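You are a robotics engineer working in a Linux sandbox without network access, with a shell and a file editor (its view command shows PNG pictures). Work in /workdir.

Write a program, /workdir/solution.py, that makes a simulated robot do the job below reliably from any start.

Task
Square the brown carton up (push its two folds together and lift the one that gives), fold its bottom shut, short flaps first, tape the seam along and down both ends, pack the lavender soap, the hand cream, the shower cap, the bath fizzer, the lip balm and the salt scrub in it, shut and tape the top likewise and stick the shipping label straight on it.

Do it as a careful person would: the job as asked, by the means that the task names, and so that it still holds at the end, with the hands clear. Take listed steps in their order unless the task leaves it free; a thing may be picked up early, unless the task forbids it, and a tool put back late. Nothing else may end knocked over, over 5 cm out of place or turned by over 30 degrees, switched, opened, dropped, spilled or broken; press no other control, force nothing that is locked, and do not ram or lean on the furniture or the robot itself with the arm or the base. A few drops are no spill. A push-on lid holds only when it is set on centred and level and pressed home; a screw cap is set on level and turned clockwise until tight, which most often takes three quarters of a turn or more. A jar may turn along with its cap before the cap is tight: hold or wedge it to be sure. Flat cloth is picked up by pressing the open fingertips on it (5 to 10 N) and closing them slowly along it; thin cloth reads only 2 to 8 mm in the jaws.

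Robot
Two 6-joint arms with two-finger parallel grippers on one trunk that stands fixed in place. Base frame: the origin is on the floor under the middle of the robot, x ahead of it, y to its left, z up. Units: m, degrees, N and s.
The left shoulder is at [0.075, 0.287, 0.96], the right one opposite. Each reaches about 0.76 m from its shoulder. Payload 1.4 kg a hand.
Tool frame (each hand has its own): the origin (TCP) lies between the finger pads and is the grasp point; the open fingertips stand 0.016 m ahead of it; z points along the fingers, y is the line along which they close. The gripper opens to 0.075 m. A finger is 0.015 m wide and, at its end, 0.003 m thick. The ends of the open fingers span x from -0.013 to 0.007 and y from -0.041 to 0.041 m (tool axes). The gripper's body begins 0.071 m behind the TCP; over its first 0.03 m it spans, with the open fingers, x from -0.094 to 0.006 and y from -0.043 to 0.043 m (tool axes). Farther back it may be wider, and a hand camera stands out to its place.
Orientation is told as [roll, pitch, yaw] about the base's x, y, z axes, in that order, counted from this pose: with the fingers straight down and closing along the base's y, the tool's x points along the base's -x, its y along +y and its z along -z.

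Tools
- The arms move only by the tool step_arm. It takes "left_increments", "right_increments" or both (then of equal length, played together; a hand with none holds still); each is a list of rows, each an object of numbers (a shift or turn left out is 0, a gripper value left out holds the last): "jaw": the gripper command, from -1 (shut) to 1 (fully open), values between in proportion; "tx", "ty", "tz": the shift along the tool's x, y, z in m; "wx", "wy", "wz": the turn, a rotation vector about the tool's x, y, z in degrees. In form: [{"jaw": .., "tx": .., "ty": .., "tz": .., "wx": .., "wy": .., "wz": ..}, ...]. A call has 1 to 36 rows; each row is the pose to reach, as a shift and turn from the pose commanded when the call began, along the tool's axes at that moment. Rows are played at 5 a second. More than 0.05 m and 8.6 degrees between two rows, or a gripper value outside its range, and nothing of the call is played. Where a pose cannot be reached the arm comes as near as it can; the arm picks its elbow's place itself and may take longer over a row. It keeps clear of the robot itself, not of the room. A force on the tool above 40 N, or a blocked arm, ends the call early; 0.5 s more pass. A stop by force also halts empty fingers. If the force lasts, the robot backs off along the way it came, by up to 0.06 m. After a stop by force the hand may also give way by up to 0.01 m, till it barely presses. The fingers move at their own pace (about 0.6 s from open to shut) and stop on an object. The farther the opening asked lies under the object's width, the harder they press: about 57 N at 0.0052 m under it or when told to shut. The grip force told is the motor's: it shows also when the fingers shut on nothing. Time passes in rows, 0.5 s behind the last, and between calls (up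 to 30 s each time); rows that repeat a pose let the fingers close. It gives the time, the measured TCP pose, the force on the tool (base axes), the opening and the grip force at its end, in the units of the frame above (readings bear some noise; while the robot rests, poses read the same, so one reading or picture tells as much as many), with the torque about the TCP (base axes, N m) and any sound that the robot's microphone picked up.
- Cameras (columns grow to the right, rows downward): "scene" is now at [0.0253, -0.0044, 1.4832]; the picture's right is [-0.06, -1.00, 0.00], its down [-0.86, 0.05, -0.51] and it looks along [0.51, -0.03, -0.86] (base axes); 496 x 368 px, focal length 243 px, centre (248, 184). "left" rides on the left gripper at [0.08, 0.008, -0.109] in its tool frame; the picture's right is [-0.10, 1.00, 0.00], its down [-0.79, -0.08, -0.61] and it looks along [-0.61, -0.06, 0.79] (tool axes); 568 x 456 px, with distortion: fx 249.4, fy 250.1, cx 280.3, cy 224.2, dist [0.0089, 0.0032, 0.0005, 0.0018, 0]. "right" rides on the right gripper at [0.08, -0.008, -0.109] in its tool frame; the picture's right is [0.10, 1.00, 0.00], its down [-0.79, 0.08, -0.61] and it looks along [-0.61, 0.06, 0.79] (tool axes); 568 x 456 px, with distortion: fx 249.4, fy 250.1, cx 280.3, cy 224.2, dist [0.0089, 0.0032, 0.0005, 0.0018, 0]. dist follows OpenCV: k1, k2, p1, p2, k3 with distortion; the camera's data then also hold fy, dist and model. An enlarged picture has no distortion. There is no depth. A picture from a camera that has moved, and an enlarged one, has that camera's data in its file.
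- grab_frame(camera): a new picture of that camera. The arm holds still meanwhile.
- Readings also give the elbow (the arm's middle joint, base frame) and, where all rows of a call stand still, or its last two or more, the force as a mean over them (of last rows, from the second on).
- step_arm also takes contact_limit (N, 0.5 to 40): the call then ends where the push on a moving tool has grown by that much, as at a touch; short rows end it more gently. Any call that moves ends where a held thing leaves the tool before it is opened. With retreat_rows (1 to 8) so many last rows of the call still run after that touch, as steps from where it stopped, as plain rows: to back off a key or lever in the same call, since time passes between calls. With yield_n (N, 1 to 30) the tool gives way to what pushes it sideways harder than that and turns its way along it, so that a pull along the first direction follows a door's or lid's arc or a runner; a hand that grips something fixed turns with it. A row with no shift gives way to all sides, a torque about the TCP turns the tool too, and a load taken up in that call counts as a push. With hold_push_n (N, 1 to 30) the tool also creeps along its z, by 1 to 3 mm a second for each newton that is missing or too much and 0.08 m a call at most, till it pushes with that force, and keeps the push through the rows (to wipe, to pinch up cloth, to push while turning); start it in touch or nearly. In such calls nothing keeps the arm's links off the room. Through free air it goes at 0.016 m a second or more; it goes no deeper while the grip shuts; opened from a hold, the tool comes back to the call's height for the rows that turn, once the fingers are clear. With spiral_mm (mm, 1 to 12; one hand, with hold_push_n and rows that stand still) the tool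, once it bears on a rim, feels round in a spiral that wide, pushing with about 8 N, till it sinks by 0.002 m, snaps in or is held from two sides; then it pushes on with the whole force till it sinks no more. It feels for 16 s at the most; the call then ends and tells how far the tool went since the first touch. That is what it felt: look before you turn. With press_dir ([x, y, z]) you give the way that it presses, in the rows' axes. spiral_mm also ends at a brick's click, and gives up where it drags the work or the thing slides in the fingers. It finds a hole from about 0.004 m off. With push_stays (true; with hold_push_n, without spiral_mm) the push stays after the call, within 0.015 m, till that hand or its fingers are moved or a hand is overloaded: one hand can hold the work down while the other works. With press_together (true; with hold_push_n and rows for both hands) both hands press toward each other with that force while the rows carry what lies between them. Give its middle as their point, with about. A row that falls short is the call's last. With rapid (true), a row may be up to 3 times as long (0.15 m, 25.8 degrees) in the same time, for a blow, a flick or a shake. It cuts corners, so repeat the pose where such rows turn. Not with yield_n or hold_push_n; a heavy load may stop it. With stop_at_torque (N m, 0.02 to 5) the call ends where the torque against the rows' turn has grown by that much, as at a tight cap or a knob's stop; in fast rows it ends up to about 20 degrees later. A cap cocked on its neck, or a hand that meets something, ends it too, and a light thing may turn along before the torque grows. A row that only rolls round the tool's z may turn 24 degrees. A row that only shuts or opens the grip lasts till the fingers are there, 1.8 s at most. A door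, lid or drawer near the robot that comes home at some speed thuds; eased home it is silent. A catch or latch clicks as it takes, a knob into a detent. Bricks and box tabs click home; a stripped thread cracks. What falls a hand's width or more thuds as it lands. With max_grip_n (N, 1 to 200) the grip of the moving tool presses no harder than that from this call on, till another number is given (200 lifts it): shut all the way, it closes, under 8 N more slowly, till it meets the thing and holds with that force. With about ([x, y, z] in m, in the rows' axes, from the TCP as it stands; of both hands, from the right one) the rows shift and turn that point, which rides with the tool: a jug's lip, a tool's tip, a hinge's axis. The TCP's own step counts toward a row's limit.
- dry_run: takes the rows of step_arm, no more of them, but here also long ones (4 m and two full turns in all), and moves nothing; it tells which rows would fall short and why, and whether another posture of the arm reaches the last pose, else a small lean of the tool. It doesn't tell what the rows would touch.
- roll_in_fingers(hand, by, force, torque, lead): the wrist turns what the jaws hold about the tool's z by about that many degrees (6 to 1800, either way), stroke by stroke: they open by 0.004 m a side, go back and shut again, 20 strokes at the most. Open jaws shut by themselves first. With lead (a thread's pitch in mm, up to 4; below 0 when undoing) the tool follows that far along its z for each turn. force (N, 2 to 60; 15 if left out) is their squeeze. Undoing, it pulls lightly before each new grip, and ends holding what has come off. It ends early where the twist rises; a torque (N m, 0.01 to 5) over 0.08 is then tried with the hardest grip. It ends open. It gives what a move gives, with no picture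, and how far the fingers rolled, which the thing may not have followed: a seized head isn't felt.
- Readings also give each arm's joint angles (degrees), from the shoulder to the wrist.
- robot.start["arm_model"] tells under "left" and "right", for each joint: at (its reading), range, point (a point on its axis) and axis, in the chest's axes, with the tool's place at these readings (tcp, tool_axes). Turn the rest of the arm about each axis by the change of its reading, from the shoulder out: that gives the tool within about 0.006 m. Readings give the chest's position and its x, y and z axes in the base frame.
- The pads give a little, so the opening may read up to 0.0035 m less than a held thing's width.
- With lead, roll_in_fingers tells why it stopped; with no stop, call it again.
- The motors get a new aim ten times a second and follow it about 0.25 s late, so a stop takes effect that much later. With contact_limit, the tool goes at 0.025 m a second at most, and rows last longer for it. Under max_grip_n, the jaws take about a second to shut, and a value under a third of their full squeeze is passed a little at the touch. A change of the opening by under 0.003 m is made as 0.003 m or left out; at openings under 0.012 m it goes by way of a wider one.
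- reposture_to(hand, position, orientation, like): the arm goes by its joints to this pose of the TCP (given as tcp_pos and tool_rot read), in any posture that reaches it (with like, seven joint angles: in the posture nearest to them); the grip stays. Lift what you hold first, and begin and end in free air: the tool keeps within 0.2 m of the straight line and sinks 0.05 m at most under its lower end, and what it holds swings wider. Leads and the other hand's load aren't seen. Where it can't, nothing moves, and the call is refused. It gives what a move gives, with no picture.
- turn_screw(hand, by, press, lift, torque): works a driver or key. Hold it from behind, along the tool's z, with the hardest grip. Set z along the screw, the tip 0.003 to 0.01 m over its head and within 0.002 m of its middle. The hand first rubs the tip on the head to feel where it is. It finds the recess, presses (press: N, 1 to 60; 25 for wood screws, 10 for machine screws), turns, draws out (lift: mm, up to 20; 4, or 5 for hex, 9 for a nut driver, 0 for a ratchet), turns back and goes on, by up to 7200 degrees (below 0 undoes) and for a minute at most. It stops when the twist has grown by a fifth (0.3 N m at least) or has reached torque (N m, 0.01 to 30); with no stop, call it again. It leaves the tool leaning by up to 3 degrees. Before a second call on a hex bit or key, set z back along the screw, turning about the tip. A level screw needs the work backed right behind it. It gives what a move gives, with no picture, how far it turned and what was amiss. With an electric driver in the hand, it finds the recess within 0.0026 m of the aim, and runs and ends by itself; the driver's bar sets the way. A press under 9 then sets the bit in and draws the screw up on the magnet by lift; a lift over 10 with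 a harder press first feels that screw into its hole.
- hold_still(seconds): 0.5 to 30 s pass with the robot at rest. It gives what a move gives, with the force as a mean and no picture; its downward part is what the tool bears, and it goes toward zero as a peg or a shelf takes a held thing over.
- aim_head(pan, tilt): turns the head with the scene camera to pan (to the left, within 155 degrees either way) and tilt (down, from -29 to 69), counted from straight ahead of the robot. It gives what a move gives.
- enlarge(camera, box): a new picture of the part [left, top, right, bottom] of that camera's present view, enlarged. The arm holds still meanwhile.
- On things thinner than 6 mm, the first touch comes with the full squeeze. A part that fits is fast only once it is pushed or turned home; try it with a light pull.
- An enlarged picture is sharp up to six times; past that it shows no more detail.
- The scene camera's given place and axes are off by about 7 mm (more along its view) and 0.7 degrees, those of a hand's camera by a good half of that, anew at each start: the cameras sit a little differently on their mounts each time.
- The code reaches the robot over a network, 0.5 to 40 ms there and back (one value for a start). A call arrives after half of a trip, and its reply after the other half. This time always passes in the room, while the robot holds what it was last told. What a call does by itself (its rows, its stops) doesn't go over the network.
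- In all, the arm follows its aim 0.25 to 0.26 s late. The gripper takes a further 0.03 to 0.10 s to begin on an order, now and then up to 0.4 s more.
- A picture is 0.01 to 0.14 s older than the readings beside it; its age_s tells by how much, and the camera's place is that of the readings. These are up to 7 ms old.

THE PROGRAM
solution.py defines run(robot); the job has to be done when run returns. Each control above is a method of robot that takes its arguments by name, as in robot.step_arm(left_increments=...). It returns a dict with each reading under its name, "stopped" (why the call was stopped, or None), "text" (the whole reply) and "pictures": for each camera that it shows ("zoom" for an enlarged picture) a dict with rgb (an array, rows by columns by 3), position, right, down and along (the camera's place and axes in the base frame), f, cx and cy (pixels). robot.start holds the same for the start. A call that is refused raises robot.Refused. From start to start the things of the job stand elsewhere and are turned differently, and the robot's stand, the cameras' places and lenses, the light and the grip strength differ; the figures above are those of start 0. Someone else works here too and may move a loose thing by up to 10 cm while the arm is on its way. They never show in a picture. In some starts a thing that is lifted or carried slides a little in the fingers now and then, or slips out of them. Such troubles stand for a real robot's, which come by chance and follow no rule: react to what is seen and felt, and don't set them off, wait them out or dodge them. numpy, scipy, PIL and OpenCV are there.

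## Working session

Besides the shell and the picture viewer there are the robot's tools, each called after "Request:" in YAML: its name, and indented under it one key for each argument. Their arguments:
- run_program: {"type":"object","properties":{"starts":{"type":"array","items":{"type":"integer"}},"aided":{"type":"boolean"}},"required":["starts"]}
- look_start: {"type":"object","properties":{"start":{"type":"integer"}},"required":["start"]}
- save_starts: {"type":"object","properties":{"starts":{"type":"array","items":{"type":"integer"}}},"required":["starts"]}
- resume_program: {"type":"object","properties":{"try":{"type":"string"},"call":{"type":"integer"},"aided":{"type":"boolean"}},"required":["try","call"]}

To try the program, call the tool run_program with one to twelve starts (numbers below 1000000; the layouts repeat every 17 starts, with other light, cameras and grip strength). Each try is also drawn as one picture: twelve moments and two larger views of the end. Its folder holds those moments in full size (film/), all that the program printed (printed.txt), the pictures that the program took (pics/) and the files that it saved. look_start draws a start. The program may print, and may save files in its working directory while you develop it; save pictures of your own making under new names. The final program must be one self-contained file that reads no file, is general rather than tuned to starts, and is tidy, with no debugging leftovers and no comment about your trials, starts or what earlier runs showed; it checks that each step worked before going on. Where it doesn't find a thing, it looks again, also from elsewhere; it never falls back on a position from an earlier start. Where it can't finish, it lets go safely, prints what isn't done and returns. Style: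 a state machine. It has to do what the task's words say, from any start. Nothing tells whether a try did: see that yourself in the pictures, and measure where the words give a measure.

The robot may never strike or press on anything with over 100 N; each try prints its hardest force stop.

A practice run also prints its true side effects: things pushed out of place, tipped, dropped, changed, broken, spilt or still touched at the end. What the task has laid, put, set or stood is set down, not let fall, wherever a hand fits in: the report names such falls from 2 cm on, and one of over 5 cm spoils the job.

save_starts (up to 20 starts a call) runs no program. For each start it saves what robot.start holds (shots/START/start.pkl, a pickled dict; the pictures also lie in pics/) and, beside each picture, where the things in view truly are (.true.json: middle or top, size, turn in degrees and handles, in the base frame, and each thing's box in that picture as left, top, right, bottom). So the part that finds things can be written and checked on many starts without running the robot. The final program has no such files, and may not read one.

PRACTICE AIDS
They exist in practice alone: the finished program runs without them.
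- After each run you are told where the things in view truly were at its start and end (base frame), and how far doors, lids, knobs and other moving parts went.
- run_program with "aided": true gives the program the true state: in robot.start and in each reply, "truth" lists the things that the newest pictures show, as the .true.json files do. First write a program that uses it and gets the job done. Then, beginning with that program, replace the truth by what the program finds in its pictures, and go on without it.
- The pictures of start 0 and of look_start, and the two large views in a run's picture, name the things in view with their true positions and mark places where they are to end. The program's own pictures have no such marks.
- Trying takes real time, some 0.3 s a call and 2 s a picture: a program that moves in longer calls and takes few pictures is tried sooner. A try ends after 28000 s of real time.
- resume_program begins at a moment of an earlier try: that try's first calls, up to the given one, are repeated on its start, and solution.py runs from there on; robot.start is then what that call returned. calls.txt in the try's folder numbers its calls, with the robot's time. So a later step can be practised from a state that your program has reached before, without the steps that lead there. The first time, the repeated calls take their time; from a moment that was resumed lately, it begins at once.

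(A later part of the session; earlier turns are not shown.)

```bash
cd /workdir && sed -n 275,356p runs/076_start6/log.txt | cut -c1-200; sed -n 417,595p runs/076_start6/log.txt | grep -v "^\[[0-9]*\] \[\|snap [0-9]" | cut -c1-200
```

```text
== pack call 472 t 621 cpu 91
   choose pick right 26 room 36 clear 23 apart 60
lavender soap (0.0, 0, 10)
      [474] see lavender soap: 428 -475 25 r0.89 n91 | true 429 -475 25
[477] grip r [23  0 -5] e[ 0  0 -2] 0d F[ 2 -3  1] w48
      [479] see carton: 358 3 28 90 -7 -0 1 0 r0.71 n464 | true 355 2 28 90 -7 -1 nan nan
   choose way_in right 10 room 23 clear 4 apart 60
   way (10, 0.02) [24. 24. 23. 24. 29.]
      [481] see carton: 358 3 28 90 -6 -0 1 0 r0.69 n347 | true 355 2 28 90 -7 -1 0 1
[486] over r [ 20 -29  63] e[ 0  0 -1] 0d F[-2 -1  0] w48
[490] down r [ 20 -28  25] e[0 0 2] 0d F[ 1  1 -1] w48
      [491] snap 355 2 28 90 nan nan nan 1
== pack call 494 t 650 cpu 95
   choose pick right 30 room 57 clear 26 apart 60
hand cream (0.0, 0, 18)
      [496] see hand cream: 410 -390 20 r0.83 n95 | true 411 -390 19
[500] grip r [12 -1 -4] e[ 1 -1 -2] 0d F[ 0  1 -1] w31
      [502] see carton: 359 3 28 90 -7 -1 1 1 r0.68 n464 | true 355 2 28 90 -7 -1 nan 1
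   choose way_in right 6 room 30 clear -0 apart 60
   way (5, 0.02) [30. 33. 34. 36. 38.]
   call 503 | heard: thud / stopped in row 11 (right hand): the held thing left the tool; the commanded pose is now the measured one
TROUBLE pack something has slipped from the right hand
[503]  l [299 329 984] e[-1 -1  0] 0d F[-1  1  1] w34 | r [385 -37 969] e[0 0 0] 0d F[0 0 1] w0
      [507] see label feeder: 637 228 21 r0.88 n189 | true 640 229 21
      [508] see carton: 356 4 28 90 -7 -0 1 0 r0.66 n464 | true 354 4 27 90 nan nan nan nan
      [509] see tray: 441 -375 23 r0.79 n165 
      [510] see leaflet: 805 -64 11 r0.85 n240 
      [511] see salt scrub: 524 -430 0 r0.78 n67 | true 525 -432 22
      [512] see shower cap: 359 -320 25 r0.86 n97 | true 360 -319 25
      [513] see bath fizzer: 465 -276 20 r0.94 n87 | true 466 -276 19
      [514] see lip balm: 505 -350 0 r0.64 n58 | true 506 -351 22
      [515] see lip balm: 505 -352 0 r0.67 n116 | true 506 -351 22
      [516] see tape gun: 510 407 -56 r0.86 n275 
== pack call 516 t 676 cpu 103
   choose pick right 35 room 25 clear 20 apart 60
shower cap (0.0, 0, 30)
      [518] see shower cap: 361 -317 25 r0.95 n81 | true 360 -319 25
[521] grip r [-8 -1 -5] e[ 0 -1 -1] 0d F[0 0 0] w44
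      [523] see carton: 357 5 27 90 -6 -0 1 0 r0.65 n464 | true 354 4 27 90 nan nan 0 1
   choose way_in right 1 room 33 clear 1 apart 60
   way (0, 0) [33. 40. 46. 50. 55.]
      [525] see carton: 356 5 28 90 -6 0 1 -0 r0.64 n364 | true 354 4 27 90 -7 -1 0 1
[533] over r [ 65 -28  64] e[ 1  0 -1] 0d F[-4 -2  1] w44
[537] down r [ 65 -28  26] e[0 0 2] 0d F[ 0  0 -1] w44
      [538] snap 354 4 27 90 -7 nan nan 1
== pack call 541 t 712 cpu 107
   choose pick right 172 room 33 clear 32 apart 60
bath fizzer (270.0, 0, -5)
      [543] see bath fizzer: 465 -274 20 r0.90 n72 | true 466 -276 19
[546] grip r [ 1  2 -1] e[ 1  1 -1] 1d F[0 0 1] w41
      [548] see carton: 357 5 27 90 -7 -0 1 0 r0.65 n464 | true 354 4 27 90 nan nan 0 1
   choose way_in right 16 room 21 clear 9 apart 60
   way (20, -0.02) [21. 22. 22. 26. 37.]
      [550] see carton: 355 4 27 90 -7 -0 1 0 r0.68 n283 | true 354 4 27 90 -7 -1 0 1
[557] over r [-75 -30  70] e[ 1  0 -1] 0d F[-2  0  0] w41
[560] down r [-81 -30  40] e[-5  0  5] 1d F[ 0  0 -6] w41
      [561] snap 354 4 27 90 nan nan -2 1
== pack call 564 t 743 cpu 111
   choose pick right 326 room 26 clear 17 apart 60
lip balm (75.0, 0, 5)
      [566] see lip balm: 504 -354 0 r0.74 n55 | true 506 -351 22
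[569] grip r [ 0  1 -8] e[0 1 0] 0d F[-1  0  0] w39
      [571] see carton: 356 5 27 90 -6 -0 -1 0 r0.65 n461 | true 354 4 27 90 nan nan nan 1
   choose way_in right 10 room 19 clear 8 apart 60
   way (10, 0.02) [21. 21. 19. 20. 24.]
      [573] see carton: 356 5 28 90 -6 0 -1 0 r0.65 n338 | true 354 4 27 90 -7 -1 -1 1
[579] over r [  8 -27  69] e[-1  0  0] 0d F[-4 -2  0] w39
[583] down r [  9 -26  45] e[0 1 3] 0d F[-3 -1  0] w39
      [584] snap 354 4 27 90 nan nan nan 1
== pack call 587 t 772 cpu 115
   choose pick right 822 room 21 clear 32 apart 60
salt scrub (240.0, 0, -5)
      [589] see salt scrub: 525 -429 0 r0.78 n63 | true 525 -432 22
[593] grip r [ 3  2 -1] e[ 2  1 -1] 0d F[-3  2 -2] w47
      [595] see carton: 357 5 28 90 -6 -0 -1 0 r0.67 n460 | true 354 4 27 90 nan nan nan 1
   choose way_in right 17 room 31 clear 13 apart 60
   way (20, 0) [31. 32. 31. 34. 38.]
      [597] see carton: 355 4 27 90 -7 -0 1 -0 r0.66 n260 | true 354 4 27 90 -7 -1 -1 1
[602] over r [-69  28  72] e[0 0 1] 0d F[4 2 0] w47
[605] down r [-76  29  41] e[-7  1  5] 2d F[-1  0 -8] w47
      [606] snap 354 4 27 90 nan -1 -3 nan
      [612] see carton: 357 5 27 90 -6 -0 -0 0 r0.66 n460 | true 354 4 27 90 -7 -1 -1 1
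== tape call 726 t 959 cpu 142
   choose shut_long right 28 room 42 clear 17 apart 34
   trace left 0.0 29/44 29/41 30/37 30/33 30/29 30/24 30/19
      [728] see carton: 409 24 35 90 89 48 48 40 r0.65 n250 | true 406 23 36 89 87 46 87 40
[732] shut l [-49  20 110] e[ 1 -1  2] 1d F[ 0  4 -5] w0 | r [-293 -224  246] e[2 1 2] 0d F[-1  1  0] w0
[739] shut l [-50  20 110] e[ 0 -1  1] 0d F[-1  3 -6] w0 | r [ 54   6 113] e[0 5 1] 2d F[  1  -1 -14] w65
   choose back_off left 6 room 30 clear 19 apart 47
      [746] see tape gun: 510 408 -56 r0.85 n175 | true 511 409 -56
[751] gun l [445 458 750] e[0 1 0] 0d F[-2  0  0] w22
   slip [-1 -1] -3.0 rate [ 0.71 76.  ] roller [-1  0  8]
   choose bring_gun left 1 room 19 clear 27 apart 60
   slip [0 2] -8.4 rate [ 0.73 83.  ] roller [ 1  0 26]
      [765] see tape gun: 505 407 -57 r0.85 n150 | true 506 410 -56
[769] gun l [441 457 749] e[ 0  0 -1] 0d F[ 3  2 -1] w22
   slip [-5 -2] -3.9 rate [ 0.82 74.  ] roller [-2  0  7]
   choose bring_gun left 1 room 19 clear 27 apart 60
   slip [-3 -2] -2.3 rate [ 0.81 72.  ] roller [-2  0  4]
[777] ('hover', (np.float64(-0.1435), 0.06130000000000001, 0)) l [-143    1   60] e[ 0  1 -1] 0d F[ 0 -2 -2] w22 | r [ 53   2 113] e[-1  1  1] 1d F[  1   0 -16] w65
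   call 779 | heard: rip
   call 782 | heard: rip
   call 785 | heard: rip
[785] ('hover', (-0.092, 0.1183, 0)) l [-93   0 119] e[0 0 1] 0d F[-1 -1 -1] w22 | r [ 53   2 113] e[-1  1  1] 1d F[  0   0 -15] w65
   call 786 | heard: rip
   call 788 | heard: rip
   choose holding_pose right 2070 room 38 clear 15 apart 60
   call 796 | heard: rip
   call 797 | heard: rip
   call 798 | heard: rip
   call 801 | heard: rip
   call 802 | heard: rip
[803] ('hover', (np.float64(0.1295), 0.0868, 62)) l [130  -1  90] e[ 1 -1  0] 0d F[ 2 -1 -1] w22 | r [ 10 -53 114] e[0 5 3] 2d F[  0   0 -18] w0
   call 813 | heard: snap
[815] ('hover', (np.float64(0.1655), 0.1528, 35)) l [167  -1 157] e[ 1 -1  1] 1d F[-2  1  1] w22 | r [ 10 -53 114] e[0 5 4] 2d F[ -1   0 -19] w0
   torn False
      [826] see carton: 411 11 35 90 90 90 90 90 r0.53 n271 | true 407 10 35 89 90 90 90 90
      [827] see carton: 411 11 35 90 90 90 90 90 r0.54 n542 | true 407 10 35 89 90 90 90 90
   choose look_from left 328 room 20 clear 42 apart 60
   tape [0.53 0.52 0.5  0.49 0.47 0.47 0.45 0.45 0.45 0.46 0.46 0.44] [1.03 1.04 1.04 1.03 1.03 1.02 1.04 1.03 1.04 1.04 1.06 1.04]
   tape [0.53 0.52 0.56] [1.3  1.25 1.25]
   tape [0.96 1.01 1.01] [1.03 1.04 1.02]
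TROUBLE tape the tape does not hold the seam shut
[830]  l [497  91 893] e[-2 -1  1] 0d F[ 4 -2  0] w47 | r [ 300 -330  984] e[0 0 0] 0d F[-1  0  0] w0
      [833] see label feeder: 637 228 21 r0.88 n189 | true 640 229 21
      [834] see carton: 411 11 36 90 33 88 80 61 r0.55 n327 | true 408 11 35 90 nan nan nan nan
      [835] see carton: 411 11 36 90 33 88 80 61 r0.56 n654 | true 408 11 35 90 nan nan nan nan
      [836] see tray: 441 -376 22 r0.79 n165 
      [837] see leaflet: 805 -64 11 r0.85 n240 
      [838] see tape gun: 500 407 -58 r0.85 n275 
== tape call 838 t 1125 cpu 157
   choose shut_long right 28 room 44 clear 17 apart 30
   trace left 0.0 45/42 46/39 46/36 46/32 46/28 46/24 46/19
      [840] see carton: 411 12 36 90 29 84 72 75 r0.61 n156 | true 407 10 35 89 90 90 90 90
[845] shut l [-50  19 111] e[ 0 -2  2] 1d F[ 0 -1 -6] w0 | r [-622 -330  245] e[ 0 -1  1] 0d F[ 0 -2  0] w0
[851] shut l [-50  19 111] e[ 0 -2  3] 1d F[ 0  0 -4] w0 | r [ 54   5 114] e[0 4 1] 2d F[  1   0 -14] w65
   choose back_off left 6 room 43 clear 19 apart 48
      [857] see tape gun: 500 407 -58 r0.86 n173 | true 500 409 -58
[860] gun l [437 457 751] e[ 1 -1  1] 0d F[ 0 -1 -2] w22
   slip [-3 -1] -3.8 rate [ 0.83 73.  ] roller [-2  0  9]
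   choose bring_gun left 1 room 20 clear 18 apart 60
   slip [-2 -2] -3.4 rate [ 0.78 75.  ] roller [-2  0  9]
[868] ('hover', (np.float64(-0.1435), 0.04930000000000001, 0)) l [-143    2   47] e[ 1  2 -2] 1d F[ 0 -2 -2] w22 | r [ 51   2 114] e[-3  1  1] 1d F[ -1   1 -15] w65
   call 870 | heard: rip
   call 873 | heard: snap, rip
   call 875 | heard: rip
[876] ('hover', (-0.092, 0.1183, 0)) l [-93  -1 121] e[ 1 -1  2] 0d F[0 1 0] w22 | r [ 51   2 114] e[-3  1  1] 1d F[  0   1 -15] w65
   call 877 | heard: rip
   choose holding_pose right 2069 room 37 clear 14 apart 60
   call 887 | heard: rip
   call 888 | heard: rip
   call 889 | heard: rip
   call 890 | heard: rip
   call 891 | heard: rip
   call 892 | heard: rip
[894] ('hover', (np.float64(0.1295), 0.0868, 62)) l [129   0  91] e[1 0 0] 1d F[ 4 -2 -2] w22 | r [  8 -53 115] e[-2  5  4] 2d F[  0   0 -18] w0
   call 896 | heard: rip
   call 898 | heard: rip
   call 899 | heard: rip
   call 903 | heard: snap
[905] ('hover', (np.float64(0.1655), 0.1528, 35)) l [167  -1 157] e[ 2 -1  1] 1d F[ 1 -1  1] w22 | r [  8 -54 115] e[-2  4  4] 2d F[  1   1 -18] w0
   torn True
      [916] see carton: 403 7 37 90 90 90 90 90 r0.52 n264 | true 400 6 37 89 90 90 90 90
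      [917] see carton: 403 7 37 90 90 90 90 90 r0.53 n528 | true 400 6 37 89 90 90 90 90
   choose look_from left 664 room 15 clear 40 apart 60
   tape [0.54 0.52 0.5  0.5  0.48 0.47 0.45 0.45 0.44 0.45 0.46 0.46] [1.04 1.04 1.03 1.03 1.03 1.03 1.03 1.03 1.02 1.03 1.05 1.05]
   tape [0.61 0.57 0.58] [1.42 1.26 1.26]
   tape [0.37 0.38 0.37] [1.07 1.06 1.06]
== peel call 920 t 1250 cpu 164
   choose peel_label left 2 room 43 clear 3 apart 60
      [922] see label feeder: 637 227 22 r0.74 n161 | true 640 229 21
[929] label l [-33   0  91] e[ 8  0 17] 4d F[ 3  2 -7] w0
   label 662 215 21 79 near 637 227 22 [ 0.64 94.  ] 0.69 [ 0.393  0.043 36.   ]
== label call 934 t 1265 cpu 165
      [936] see carton: 403 6 37 90 90 90 90 90 r0.56 n101 | true 400 6 37 89 90 90 90 90
[947] laid l [-41   0  17] e[2 0 8] 1d F[ 0 -1 -5] w0
   call 950 | left hand out of reach, approached as far as the arm can: row 10 (row 10: joint 4 at its end (1 is at the shoulder); short by 0.009 m and 0.0 degrees)
== rub call 951 t 1280 cpu 165
      [955] see carton: 401 6 38 90 90 90 90 90 r0.55 n264 | true 397 6 37 89 90 90 90 90
   label 384 35 37 105 near 381 33 38 [ 0.98 94.  ] 2.43 [ 0.383  0.036 37.   ]
   choose rub_label left 0 room 34 clear 60 apart 60
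   choose rub_label left 0 room 34 clear 60 apart 60
   choose holding_pose right 457 room 25 clear 24 apart 33
      [958] see carton: 401 6 38 90 90 90 90 90 r0.53 n261 | true 397 6 37 89 90 90 90 90
      [959] see carton: 402 6 38 90 90 90 90 90 r0.53 n522 | true 397 6 37 89 90 90 90 90
[969] rubbed l [-44  -4   4] e[ 6 -4  4] 2d F[ -5   3 -10] w16 | r [  3 -90   2] e[-5  2 -2] 1d F[  3   2 -23] w0
[977] rubbed l [-47  -1   4] e[ 3 -1  4] 1d F[-3  0 -6] w50 | r [  3 -90   2] e[-6  2 -2] 2d F[  1   3 -21] w0
      [982] see carton: 401 7 38 90 90 90 90 90 r0.53 n264 | true 397 6 37 89 90 90 90 90
      [983] see carton: 401 7 38 90 90 90 90 90 r0.54 n528 | true 397 6 37 89 90 90 90 90
   label 383 35 37 105 near 381 33 38 [ 0.98 94.  ] 2.41 [ 0.383  0.036 37.   ]
== tidy call 984 t 1320 cpu 170
   move gun 500 407 -58 -> 517 415 -4 2 1.22
      [986] see tape gun: 498 403 -59 r0.73 n178 | true 497 405 -59
[993] gun l [407 503 751] e[0 0 1] 0d F[-1 -1  0] w22
      [1001] see tape gun: 515 413 -5 r0.80 n171 | true 514 413 -5
```

```bash
cd /workdir && grep -n "def pick" -A24 runs/075_start11/solution.py | cut -c1-170; sed -n 1,92p src/h_bench.py; sed -n 134,330p src/h_bench.py
```

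```text
1915:def pick(g, good):
1916-    """The right hand takes a good; gives the pose that this has in the tool's frame."""
1917-    wide, top = good.size[1], good.size[2] / 2
1918-    keys = [(360 * k / good.ways, lean, good.pitch + more) for k in range(good.ways) for lean in (-16, -8, 0, 8, 16) for more in range(-16, 33, 8)]
1919-    grasps = [pose(spin(2, way) @ V(good.ahead, 0, top - 0.01), spin(2, way) @ leaning(lean, pitch)) @ pose(-PAD) for way, lean, pitch in keys]
1920-    cost = V(*[(lean / 25) ** 2 + ((pitch - good.pitch) / 35) ** 2 for _, lean, pitch in keys])
1921-    opening = min(0.075, wide + 0.022)
1922-    best = choose(g, 'right', [[shifted(good.frame @ T, Z * up) for up in (0, 0.06)] for T in grasps], width=opening, cost=cost, but=good)
1923-    log(good.name, keys[best])  # dev
1924-    g.travel('right', shifted(good.frame @ grasps[best], 0.06 * Z), width=opening)
1925-    g.confirm(good, 'right', 0.02)
1926-    T, held = good.frame @ grasps[best], inv(pose([good.ahead, 0, top - 0.01], leaning(0, keys[best][2])) @ pose(-PAD))
1927-    g.follow({'right': shifted(T, 0.028 * Z)}, v=0.08)
1928-    g.follow({'right': T}, v=0.06)
1929-    g.settle('right', near=0.002)
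1930-    g.grip('right', 0, rows=7, max_grip_n=12)
1931-    g.show('grip', ['right'], F=good.frame)  # dev
1932-    if abs(g.width('right') - wide) > 0.008:
1933-        raise Trouble(f'the {good.name} is not between the fingers')
1934-    g.take('right', good, Load(np.c_[at(held, good.corners), np.full(8, 0.005)], 0.06), T)
1935-    g.move({'right': shifted(T, 0.06 * Z)}, v=0.08)
1936-    return held
1937-
1938-
1939-def pack(g, good):
# --------------------------------------------------- the things on the table

class Thing:
    """Something on the table: its shape, its measures x as last seen or as expected, and other guesses at the two.

    While it is lost, it is sought in a range: a middle and a reach, each of x, y and heading."""
    spread, sure, lost = (), 0.7, True

    def __init__(self, name, shapes, x, reach):
        self.name, self.shapes, self.shape, self.x, self.range, self.before = name, shapes, shapes[0], V(*x), (V(*x), reach), []

    @property
    def frame(self):
        return self.shape.frames(self.x[None])[0, 0]

    def blocks(self):
        return self.shape.blocks(self.x)

    def guesses(self):
        return [(self.shape, self.x)] + self.before

    def search(self, views, reach, others, tries):
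        return self.shape.search(views, self.x, V(*reach) * (1, 1, self.range[1][2] > 0), self.spread, others, tries)

    def fall(self, point):
        """Notes that it has fallen from a point, and may lie on any side."""
        self.x, self.lost = np.r_[point[:2], self.x[2:]], True
        self.range, self.before = (self.x.copy(), (0.16, 0.16, 180)), [(shape, self.x) for shape in self.shapes if shape is not self.shape]


class Gun(Thing):
    def blocks(self):
        return super().blocks() + [block(self.frame, (-0.165, -0.012, -GUN_HALF), (0.012, 0.045, GUN_HALF))]

    def search(self, views, reach, others, tries):
        """Where it may point any way, its roll is sought first."""
        if reach[2] < 180:
            return super().search(views, reach, others, tries)
        x = TAPE_ROLL.search(views, self.x, (*reach[:2], 0), (), others, 2 * tries)
        return self.shape.search(views, x, (0.013, 0.013, 180), (), others, tries)


class Carton(Thing):
    sure = 0.55

    def __init__(self):
        super().__init__('carton', CARTON, (0.4, 0.15, 0, 2, *[0] * 8), (0.18, 0.22, 38))
        self.taped = set()      # the ways in which it stands with tape on top

    way = property(lambda self: CARTON.index(self.shape))
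    frame = property(lambda self: flat(*self.x[:3]))
    angle = property(lambda self: self.x[3])
    flaps = property(lambda self: self.x[4:8])
    rim = property(lambda self: RIM if self.way == UPRIGHT else WALL + FLAP)

    @property
    def spread(self):
        if self.way == LYING:
            return (1, *[1] * 8) if self.angle < 8 else (6, *[3] * 8)
        if self.way in self.taped:
            return (2 * (self.way == STANDING), *[0] * 4, *[2 * (self.way == STANDING)] * 4)
        return {STANDING: (4, *[7] * 4, *[2] * 4), SIDEWAYS: (0, *[0] * 4, *[3] * 4), UPRIGHT: (0, *[7] * 4, *[0] * 4)}[self.way]

    def expect(self, way=None, frame=None, angle=None, flaps=None):
        """Notes what a step should have made of the carton; what it was till then stays a guess."""
        self.before, self.x = self.guesses(), self.x.copy()
        if way is not None:
            if way == UPRIGHT and self.way != UPRIGHT:
                self.x[3:] = SHUT_BELOW
            self.shape = CARTON[way]
        if frame is not None:
            self.x[:3] = spot_of(frame)
        if angle is not None:
            self.x[3] = angle
        for which, deg in (flaps or {}).items():
            self.x[4 + which] = deg

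    def search(self, views, reach, others, tries):
        """The walls first; then each upper flap is tried at all angles."""
        x = super().search(views, reach, others, tries)
        if self.way in {STANDING, UPRIGHT} - self.taped:
            for k in (4 + RIGHT, 4 + LEFT, 4 + NEAR, 4 + FAR):
                rows = np.tile(x, (36, 1))
                rows[1:, k] = np.arange(-9, 96, 3)
                x = max(rows, key=lambda y: self.shape.rate(views, y, others)[0] - min(abs(y[k] - self.x[k]) / 8, 4))
            x = self.shape.refine(views, x, np.r_[0.002, 0.002, 1, V(*self.spread) / 4], others, 0.002)
        return x

    def squared(self, wall):
        """Its frame once it has been pushed square while one long wall is held."""
        return self.frame @ pose(HALF[1] * (1 if wall == LEFT else -1) * V(cos(self.angle), sin(self.angle) - 1, 0))


    def inside_table(self, P):
        """How far points lie within the part of the table that is known to be there."""
        return np.min([P[..., 0] - self.edge[0], self.edge[1] - P[..., 1], P[..., 1] - self.edge[2]], 0)

    def survey(self):
        """Finds all that has not been found yet."""
        for thing in (self.gun, self.feeder, self.carton, self.tray, self.leaflet, *sorted(self.goods, key=lambda good: -good.size.prod())):
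            if thing not in self.things:
                if thing in self.goods:
                    thing.range[0][:2] = self.tray.x[:2]
                self.find(thing)
        view, across = self.eyes.head(V(0.3, 0, TABLE), 1), np.linspace(-0.3, 0.4, 60)
        nearest, rightmost, _ = np.min([thing.shape.points(thing.x[None])[0][0].min(0) for thing in self.things], 0)
        xs = np.arange(0.15, nearest + 0.01, 0.002)
        lines = np.stack(np.broadcast_arrays(xs[:, None], across, TABLE), -1)
        seen = view.match(lines, Y, 0.005).mean(1) > 0.5
        self.edge = V(xs[seen].max() if seen.any() else nearest, self.gun.x[1] + 0.075, rightmost)
        log('   edge', self.edge, nearest)  # dev

    def close_up(self, thing, margin=0.035):
        return self.eyes.head(thing.shape.middle(thing.x), thing.shape.size + margin)

    def fit(self, thing, views, reach, tries=1):
        """Sets a thing's measures by the best of its guesses; gives their agreement with the views, or None if too little shows."""
        others = [(t.shape, t.x) for t in self.things if t not in (thing, self.tray, self.leaflet) and not t.lost]
        kept, fits = thing.guesses()[0], []
        for thing.shape, thing.x in thing.guesses():
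            x = thing.search(views, reach, others, tries)
            fits.append((*thing.shape.rate(views, x, others), thing.shape, x))
        _, mean, count, *best = max(fits, key=lambda fit: fit[0])
        self.report(thing, fits, views)  # dev
        if count < 0.1 * thing.shape.count + 10:
            thing.shape, thing.x = kept
            return None
        thing.shape, thing.x = best if mean > 0.6 * thing.sure else kept
        return mean

    def look(self, thing, hand=None, hidden=False):
        """Measures a thing anew, with the head or a hand's camera: near where it should be, and if need be farther off."""
        views = [self.eyes.hand(hand) if hand else self.close_up(thing)]
        guess, mean = (thing.shape, thing.x), self.fit(thing, views, (0.013, 0.013, 6))
        if mean is None and hidden:
            return
        if mean is None or mean < thing.sure:
            near, (thing.shape, thing.x) = (thing.shape, thing.x), guess
            views.append(self.close_up(thing, 0.12))
            far = self.fit(thing, views, (0.11, 0.11, max(25, thing.range[1][2] * (thing in self.goods))), 4)
            if far is None or far < 0.6 * thing.sure:
                raise Trouble(f'the {thing.name} is not seen where it should be')
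            if mean and near[0].rate(views, near[1])[0] > thing.shape.rate(views, thing.x)[0]:
                thing.shape, thing.x = near
        thing.before = []

    def confirm(self, thing, hand=None, slack=0.008):
        """Looks whether a thing is still where the arm has gone for it; gives the little that it is off."""
        before = thing.frame
        self.look(thing, hand, hidden=hand is None)
        if np.any(gap(before, thing.frame) > (slack, 700 * slack)):
            raise Trouble(f'the {thing.name} has moved')
        return thing.frame @ inv(before)

    def still_there(self, thing):
        """Like confirm, where the arms hide so much that the earlier measures are the better ones."""
        x = thing.x
        self.confirm(thing, slack=0.015)
        thing.x = x

    def find(self, thing):
        """Seeks a thing all over its range, first with the head, then with a hand's camera from elsewhere."""
        (x, reach), views, guesses = thing.range, [], thing.guesses()
        middle, h = V(*x[:2], TABLE), 'left' if x[1] > -0.1 else 'right'
        for k, bearing in enumerate((None, heading(middle - SHOULDER[h]), -90 * SIDE[h])):
            views.append(self.look_from(h, middle, V(cos(bearing), sin(bearing), -2)) if k else self.eyes.head(middle, reach[0] + thing.shape.size))
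            if k:
                self.travel(h, PARK[h], ON_TABLE)
            (thing.shape, thing.x), *thing.before = [(shape, np.r_[x[:3], y[3:]]) for shape, y in guesses]
            self.fit(thing, views[::-1], reach, 8)
            thing.before = []
            if (self.fit(thing, views[1:] + [self.close_up(thing)], (0.025, 0.025, 8), 3) or 0) > thing.sure - 0.1 - 0.05 * k:
                self.things += [thing] * (thing not in self.things)
                thing.lost = False
                return
        (thing.shape, thing.x), *thing.before = guesses
        raise Trouble(f'the {thing.name} is not to be found')

    def look_from(self, h, point, sight, distance=0.36):
        """A picture of a point from a hand's camera that looks at it, over the fingers, as nearly along the sight as it can."""
        spot = at(self.eyes.mount[h], distance * V(0, -sin(18), cos(18)))
        options = [[pose(point - R @ spot, R)] for R in POSTURES]
        cost = 2 - 2 * POSTURES @ unit(spot - self.eyes.mount[h][:3, 3]) @ unit(sight)
        best = choose(self, h, options, [ON_TABLE + self.carton.blocks()], other=self.body(OTHER[h]), cost=cost, hand=hand_balls(self.width(h)))
        self.travel(h, options[best][0], ON_TABLE)
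        return self.eyes.hand(h)

    def take(self, h, thing, load, home):
        """Notes that a hand holds a thing, and with which pose of the tool it can be set down."""
        self.things = [other for other in self.things if other is not thing]
        self.load[h], load.thing, load.width, load.home = load, thing, self.width(h), home

    def lose(self, h):
        thing, point = self.load[h].thing, at(self.tcp(h), self.load[h].middle)
        super().lose(h)
        if thing in self.goods and np.all(np.abs(at(inv(self.carton.frame), point)[:2]) < HALF):
            self.goods.remove(thing)
        elif thing:
            thing.fall(point)
            self.things.append(thing)

    def put_back(self, h):
        """Sets down what a hand holds."""
        T, thing = self.load[h].home, self.load[h].thing
        self.travel(h, shifted(T, 0.06 * Z))
        self.follow({h: [shifted(T, up * Z) for up in (0.022, 0.008)]}, v=0.05)
        self.load[h], self.bias[h] = EMPTY, np.zeros(6)
        self.move({h: T}, v=0.03, rest=1)
        self.things.append(thing)
        self.grip(h, self.width(h) + 0.025)
        self.move({h: shifted(T, 0.07 * Z)}, v=0.08)

    def let_go(self, h):
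        """Frees a hand: it sets down what it holds, opens and backs off."""
        if self.load[h] is not EMPTY and self.load[h].home is None:
            self.touch(h, -0.2 * Z, 6, 0.007)
            self.lose(h)
        self.relax(h)
        if self.load[h] is EMPTY and self.last[h + '_finger_force'] > 3 and self.width(h) > 0.0015:
            self.grip(h, self.width(h) + 0.015)
        P, r = self.body(h)
        if clearance(P[None], r, self.boxes())[0] < 0.03:
            self.back_off(h)
        if self.load[h].thing:
            self.put_back(h)

    def back_off(self, h):
        """Draws a hand back and up, the way that is most open."""
        T, hand = self.aim[h], np.r_[hand_balls(self.width(h)), self.load[h].balls]
        ways = [unit(up * Z - T[:3, 2] + 0.7 * side) for up in (0, 0.7, 2, 6) for side in (0 * X, -X, X, -Y, Y)]
        options = [[shifted(T, d * way) for d in (0.02, 0.06)] for way in ways]
        self.move({h: options[choose(self, h, options, [self.carton.blocks()], other=self.body(OTHER[h]), hand=hand)]}, v=0.06)

    def park(self, h):
        self.travel(h, PARK[h])

    def review(self, thing):
        if not thing.lost:
            with suppress(Trouble):
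                return self.look(thing)
        self.find(thing)

    def stand_back(self, *hands):
        for h in hands:
            self.travel(h, ASIDE[h])
```

```bash
cd /workdir && sed -n 538,543p runs/076_start2/calls.txt | cut -c1-260; sed -n 561,567p runs/076_start2/calls.txt | cut -c1-260; echo; sed -n 578,583p runs/076_start0/calls.txt | cut -c1-260; cat src/dev_rig.py | cut -c1-220
```

```text
538 722.7 s step_arm
539 723.8 s step_arm
540 725.7 s step_arm
541 727.3 s step_arm
542 731.3 s step_arm
543 732.0 s reposture_to
561 748.7 s step_arm
562 750.6 s step_arm
563 751.9 s step_arm
564 752.0 s enlarge
565 755.6 s step_arm
566 759.9 s step_arm
567 760.7 s reposture_to

578 767.7 s step_arm
579 769.6 s step_arm
580 771.5 s step_arm
581 771.5 s enlarge
582 775.4 s step_arm
583 780.1 s step_arm
import pickle, os, time, sys, glob
np.set_printoptions(precision=4, suppress=True, linewidth=170)
def log(*a):
    with open('log.txt', 'a') as f: print(*a, file=f)
def each(run, name):
    with open(f'/workdir/runs/{run}/{name}.pkl', 'rb') as f:
        while True:
            try: yield pickle.load(f)
            except EOFError: return
def cam_pose(pic): return pose(pic['position'], np.column_stack([pic['right'], pic['down'], pic['along']]))
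def mm(p): return (np.asarray(p) * 1000).round().astype(int)
def true_carton(T, way):
    T = {t['name'][13:]: t for t in T if t['name'].startswith('brown carton')}
    def now(n, d=0): return T[n]['now'] if n in T else d
    th = now('left wall', now('right wall', 180 - now('back wall', 90))); c = T.get('')
    if way == SIDEWAYS: return None
    order = {STANDING: 'left front right back', UPRIGHT: 'right front left back', LYING: 'left back right front'}[way].split()
    ends = ('top', 'bottom') if way == UPRIGHT else ('bottom', 'top')
    fl = [now(f'{n} {e} flap', np.nan) for e in ends for n in order]
    if way == LYING: return V(*c['centre'][:2], c['yaw'] + 90, th, *fl) if c else None
    if way == UPRIGHT and 'inside' in T: return V(*T['inside']['top'][:2], wrap(T['inside']['yaw'] - 30, 180) + 30, 90, *fl)
    if not c: return None
    R = turn(Z, c['yaw'] + 180 * (way == STANDING)); return V(*(V(*c['centre'][:2]) + (R @ V(-0.075 * cos(th), -0.075 * sin(th) - 0.00175, 0))[:2]), wrap(c['yaw'] + 180 * (way == STANDING)), th, *fl)
def truths(T):
    out = {}
    if 'red tape gun' in T: t = T['red tape gun']; out['tape gun'] = spot_of(flat(*t['centre'][:2], t['yaw']) @ pose(V(0.1393, -0.05, 0) + ROLL))
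    if 'shipping label' in T: t = T['shipping label']; out['label feeder'] = V(*t['centre'][:2], t['yaw'] + 90)
    if 'gift tray' in T: t = T['gift tray']; out['tray'] = V(*t['centre'][:2], t['yaw'])
    if 'carton leaflet' in T: t = T['carton leaflet']; out['leaflet'] = spot_of(flat(*t['centre'][:2], t['yaw'] + 90) @ pose([-.0965, 0, 0]))
    for good in GOODS:
        if good[0] in T: t = T[good[0]]; out[good[0]] = V(*t['centre'][:2], t['yaw'])
    return out
def brief(x): return ' '.join(f'{v:.0f}' for v in (*x[:2] * 1000, *x[2:8]))
class Dev(Bench):
    strict, snaps, stop_at = True, True, ()
    def __init__(self, robot):
        self.n = 0; self.fresh = []; super().__init__(robot)
    def call(self, name, **kw):
        r = super().call(name, **kw); self.n += 1
        if 'truth' in r and r['pictures']: self.fresh = r['truth']
        if name == 'step_arm':
            extra = [l for l in r['text'].split('\n') if not l.startswith(('t:', 'stops so far', 'left_', 'right_', 'chest', 'head', 'left joints', 'right joints'))]
            if extra: log('   call', self.n, '|', ' / '.join(extra).replace("the force on the tool changed by as much as was asked; the commanded pose now lies on the row's line, as far along as the tool got", 'CONTACT')
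        return r
    def everything(self): return [self.carton, self.gun, self.feeder, self.tray, self.leaflet]
    def enter(self, job, state):
        log(f'== {state} call {self.n} t {self.last.get("t", 0):.0f} cpu {time.process_time():.0f}')
        d = {k: getattr(self, k) for k in ('bias', 'push', 'drag', 'sent', 'aim', 'n', 'edge')}
        d.update(stamp=stamp(self.last), state=state, SHIFT=SHIFT, ZERO=ZERO, mount=self.eyes.mount, whole={k: v for k, v in self.eyes.whole.__dict__.items() if k not in ('nearest', 'tints')}, way=self.carton.way, taped=
                 x={t.name: t.x for t in self.everything() + self.goods}, things=[t.name for t in self.things], lie={t.name: (t.shapes + [t.shape]).index(t.shape) for t in self.everything() + self.goods}, job={k: v for k
        with open('states.pkl', 'ab') as f: pickle.dump(d, f)
        if state in self.stop_at: raise SystemExit
    def restore(self, job, d):
        self.__dict__.update({k: d[k] for k in ('bias', 'push', 'drag', 'sent', 'aim', 'n', 'edge')}); SHIFT.update(d['SHIFT']); ZERO.update(d['ZERO'])
        self.eyes.mount = d['mount']; self.eyes.whole = View.__new__(View); self.eyes.whole.__dict__.update(d['whole']); self.carton.shape = CARTON[d['way']]; self.carton.taped = d.get('taped', set())
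        self.goods = [t for t in self.goods if t.name in d['x']]
        for t in self.everything() + self.goods:
            t.x = d['x'][t.name]; t.lost = t.name not in d['things']
            if 'lie' in d: t.shape = (t.shapes + [BARE_FEEDER])[d['lie'][t.name]]
        self.things = [t for t in self.everything() + self.goods if t.name in d['things']]; job.__dict__.update(d['job'])
        if 'lie' not in d:
            self.edge = np.r_[self.edge, -.4]
            self.gun.x = spot_of(flat(*self.gun.x) @ pose(ROLL)); job.failures = dict.fromkeys(job.STEPS, 0)
            job.gun_spot = self.gun.x if job.gun_home is not None else None
            job.gun_home = self.gun.x if job.gun_home is None else spot_of(job.gun_home @ pose(ROLL))
    def report(self, thing, fits, views):
        ev, mean, count, shape, x = max(fits, key=lambda f: f[0])
        true = true_carton(self.fresh, CARTON.index(shape)) if thing is self.carton else truths({t['name']: t for t in self.fresh}).get(thing.name)
        log(f'      [{self.n}] see {thing.name}: {brief(x)} r{mean:.2f} n{count}', *[f'({f[0]:.0f})' for f in fits if len(fits) > 1], '' if true is None else '| true ' + brief(true))
        with open('fits.pkl', 'ab') as f: pickle.dump((self.n, thing.name, CARTON.index(shape) if thing is self.carton else None, thing.x, x, true, [(v.T, v.f, v.c, v.arms, cv2.imencode('.png', v.rgb)[1]) for v in views]
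    def show(self, tag='', hands=HANDS, F=None):
        out = []
        for h in hands:
            T = self.tcp(h); R = np.eye(3) if F is None else F[:3, :3].T; p = at(T, self.load[h].point); p = p if F is None else at(inv(F), p)
            out.append(f"{h[0]} {mm(p)} e{mm(-R @ self.error(h))} {gap(T, self.aim[h])[1]:.0f}d F{(R @ self.force(h)).round().astype(int)} w{self.width(h) * 1000:.0f}")
        log(f'[{self.n}] {tag}', ' | '.join(out))
    def snap(self, p, times=2.5):
        if not self.snaps: return
        u, v = self.eyes.whole.pixel(p); H, W = self.eyes.whole.rgb.shape[:2]; a, b = W / times / 2, H / times / 2
        u = np.clip(u, a, W - a); v = np.clip(v, b, H - b)
        self.call('enlarge', camera='scene', box=[int(u - a), int(v - b), int(u + a), int(v + b)])
        true = true_carton(self.fresh, self.carton.way); log(f'      [{self.n}] snap', '' if true is None else brief(true))
def check(h, Ts, blocks=(), width=0.0, other=None, tag=''):
    Q, room = ik(h, np.array(Ts))
    log('   check', tag, h, 'room', room.round(), 'apart', mm(clearance(*balls(h, Q, hand_balls(width)), [], other)) if other is not None else '')
def resumed(robot):
    """The saved state that fits robot.start, if this is a resumed try."""
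    if robot.start['t'] < 1: return None
    for f in sorted(glob.glob('/workdir/runs/*/states.pkl'))[::-1]:
        for d in each(f.split('/')[-2], 'states'):
            if 'stamp' in d and np.allclose(d['stamp'], stamp(robot.start), atol=2e-4): return d
    raise RuntimeError('no state')
def stamp(r): return np.r_[r['left_tcp_pos'], r['right_tcp_pos']]
def run(robot):
    d = resumed(robot)
    if d: Eyes.__init__ = lambda self, g: setattr(self, 'g', g)
    g = Dev(robot); job = Job(g)
    if d: g.restore(job, d)
    try: trial(g, job)
    except SystemExit: pass
```

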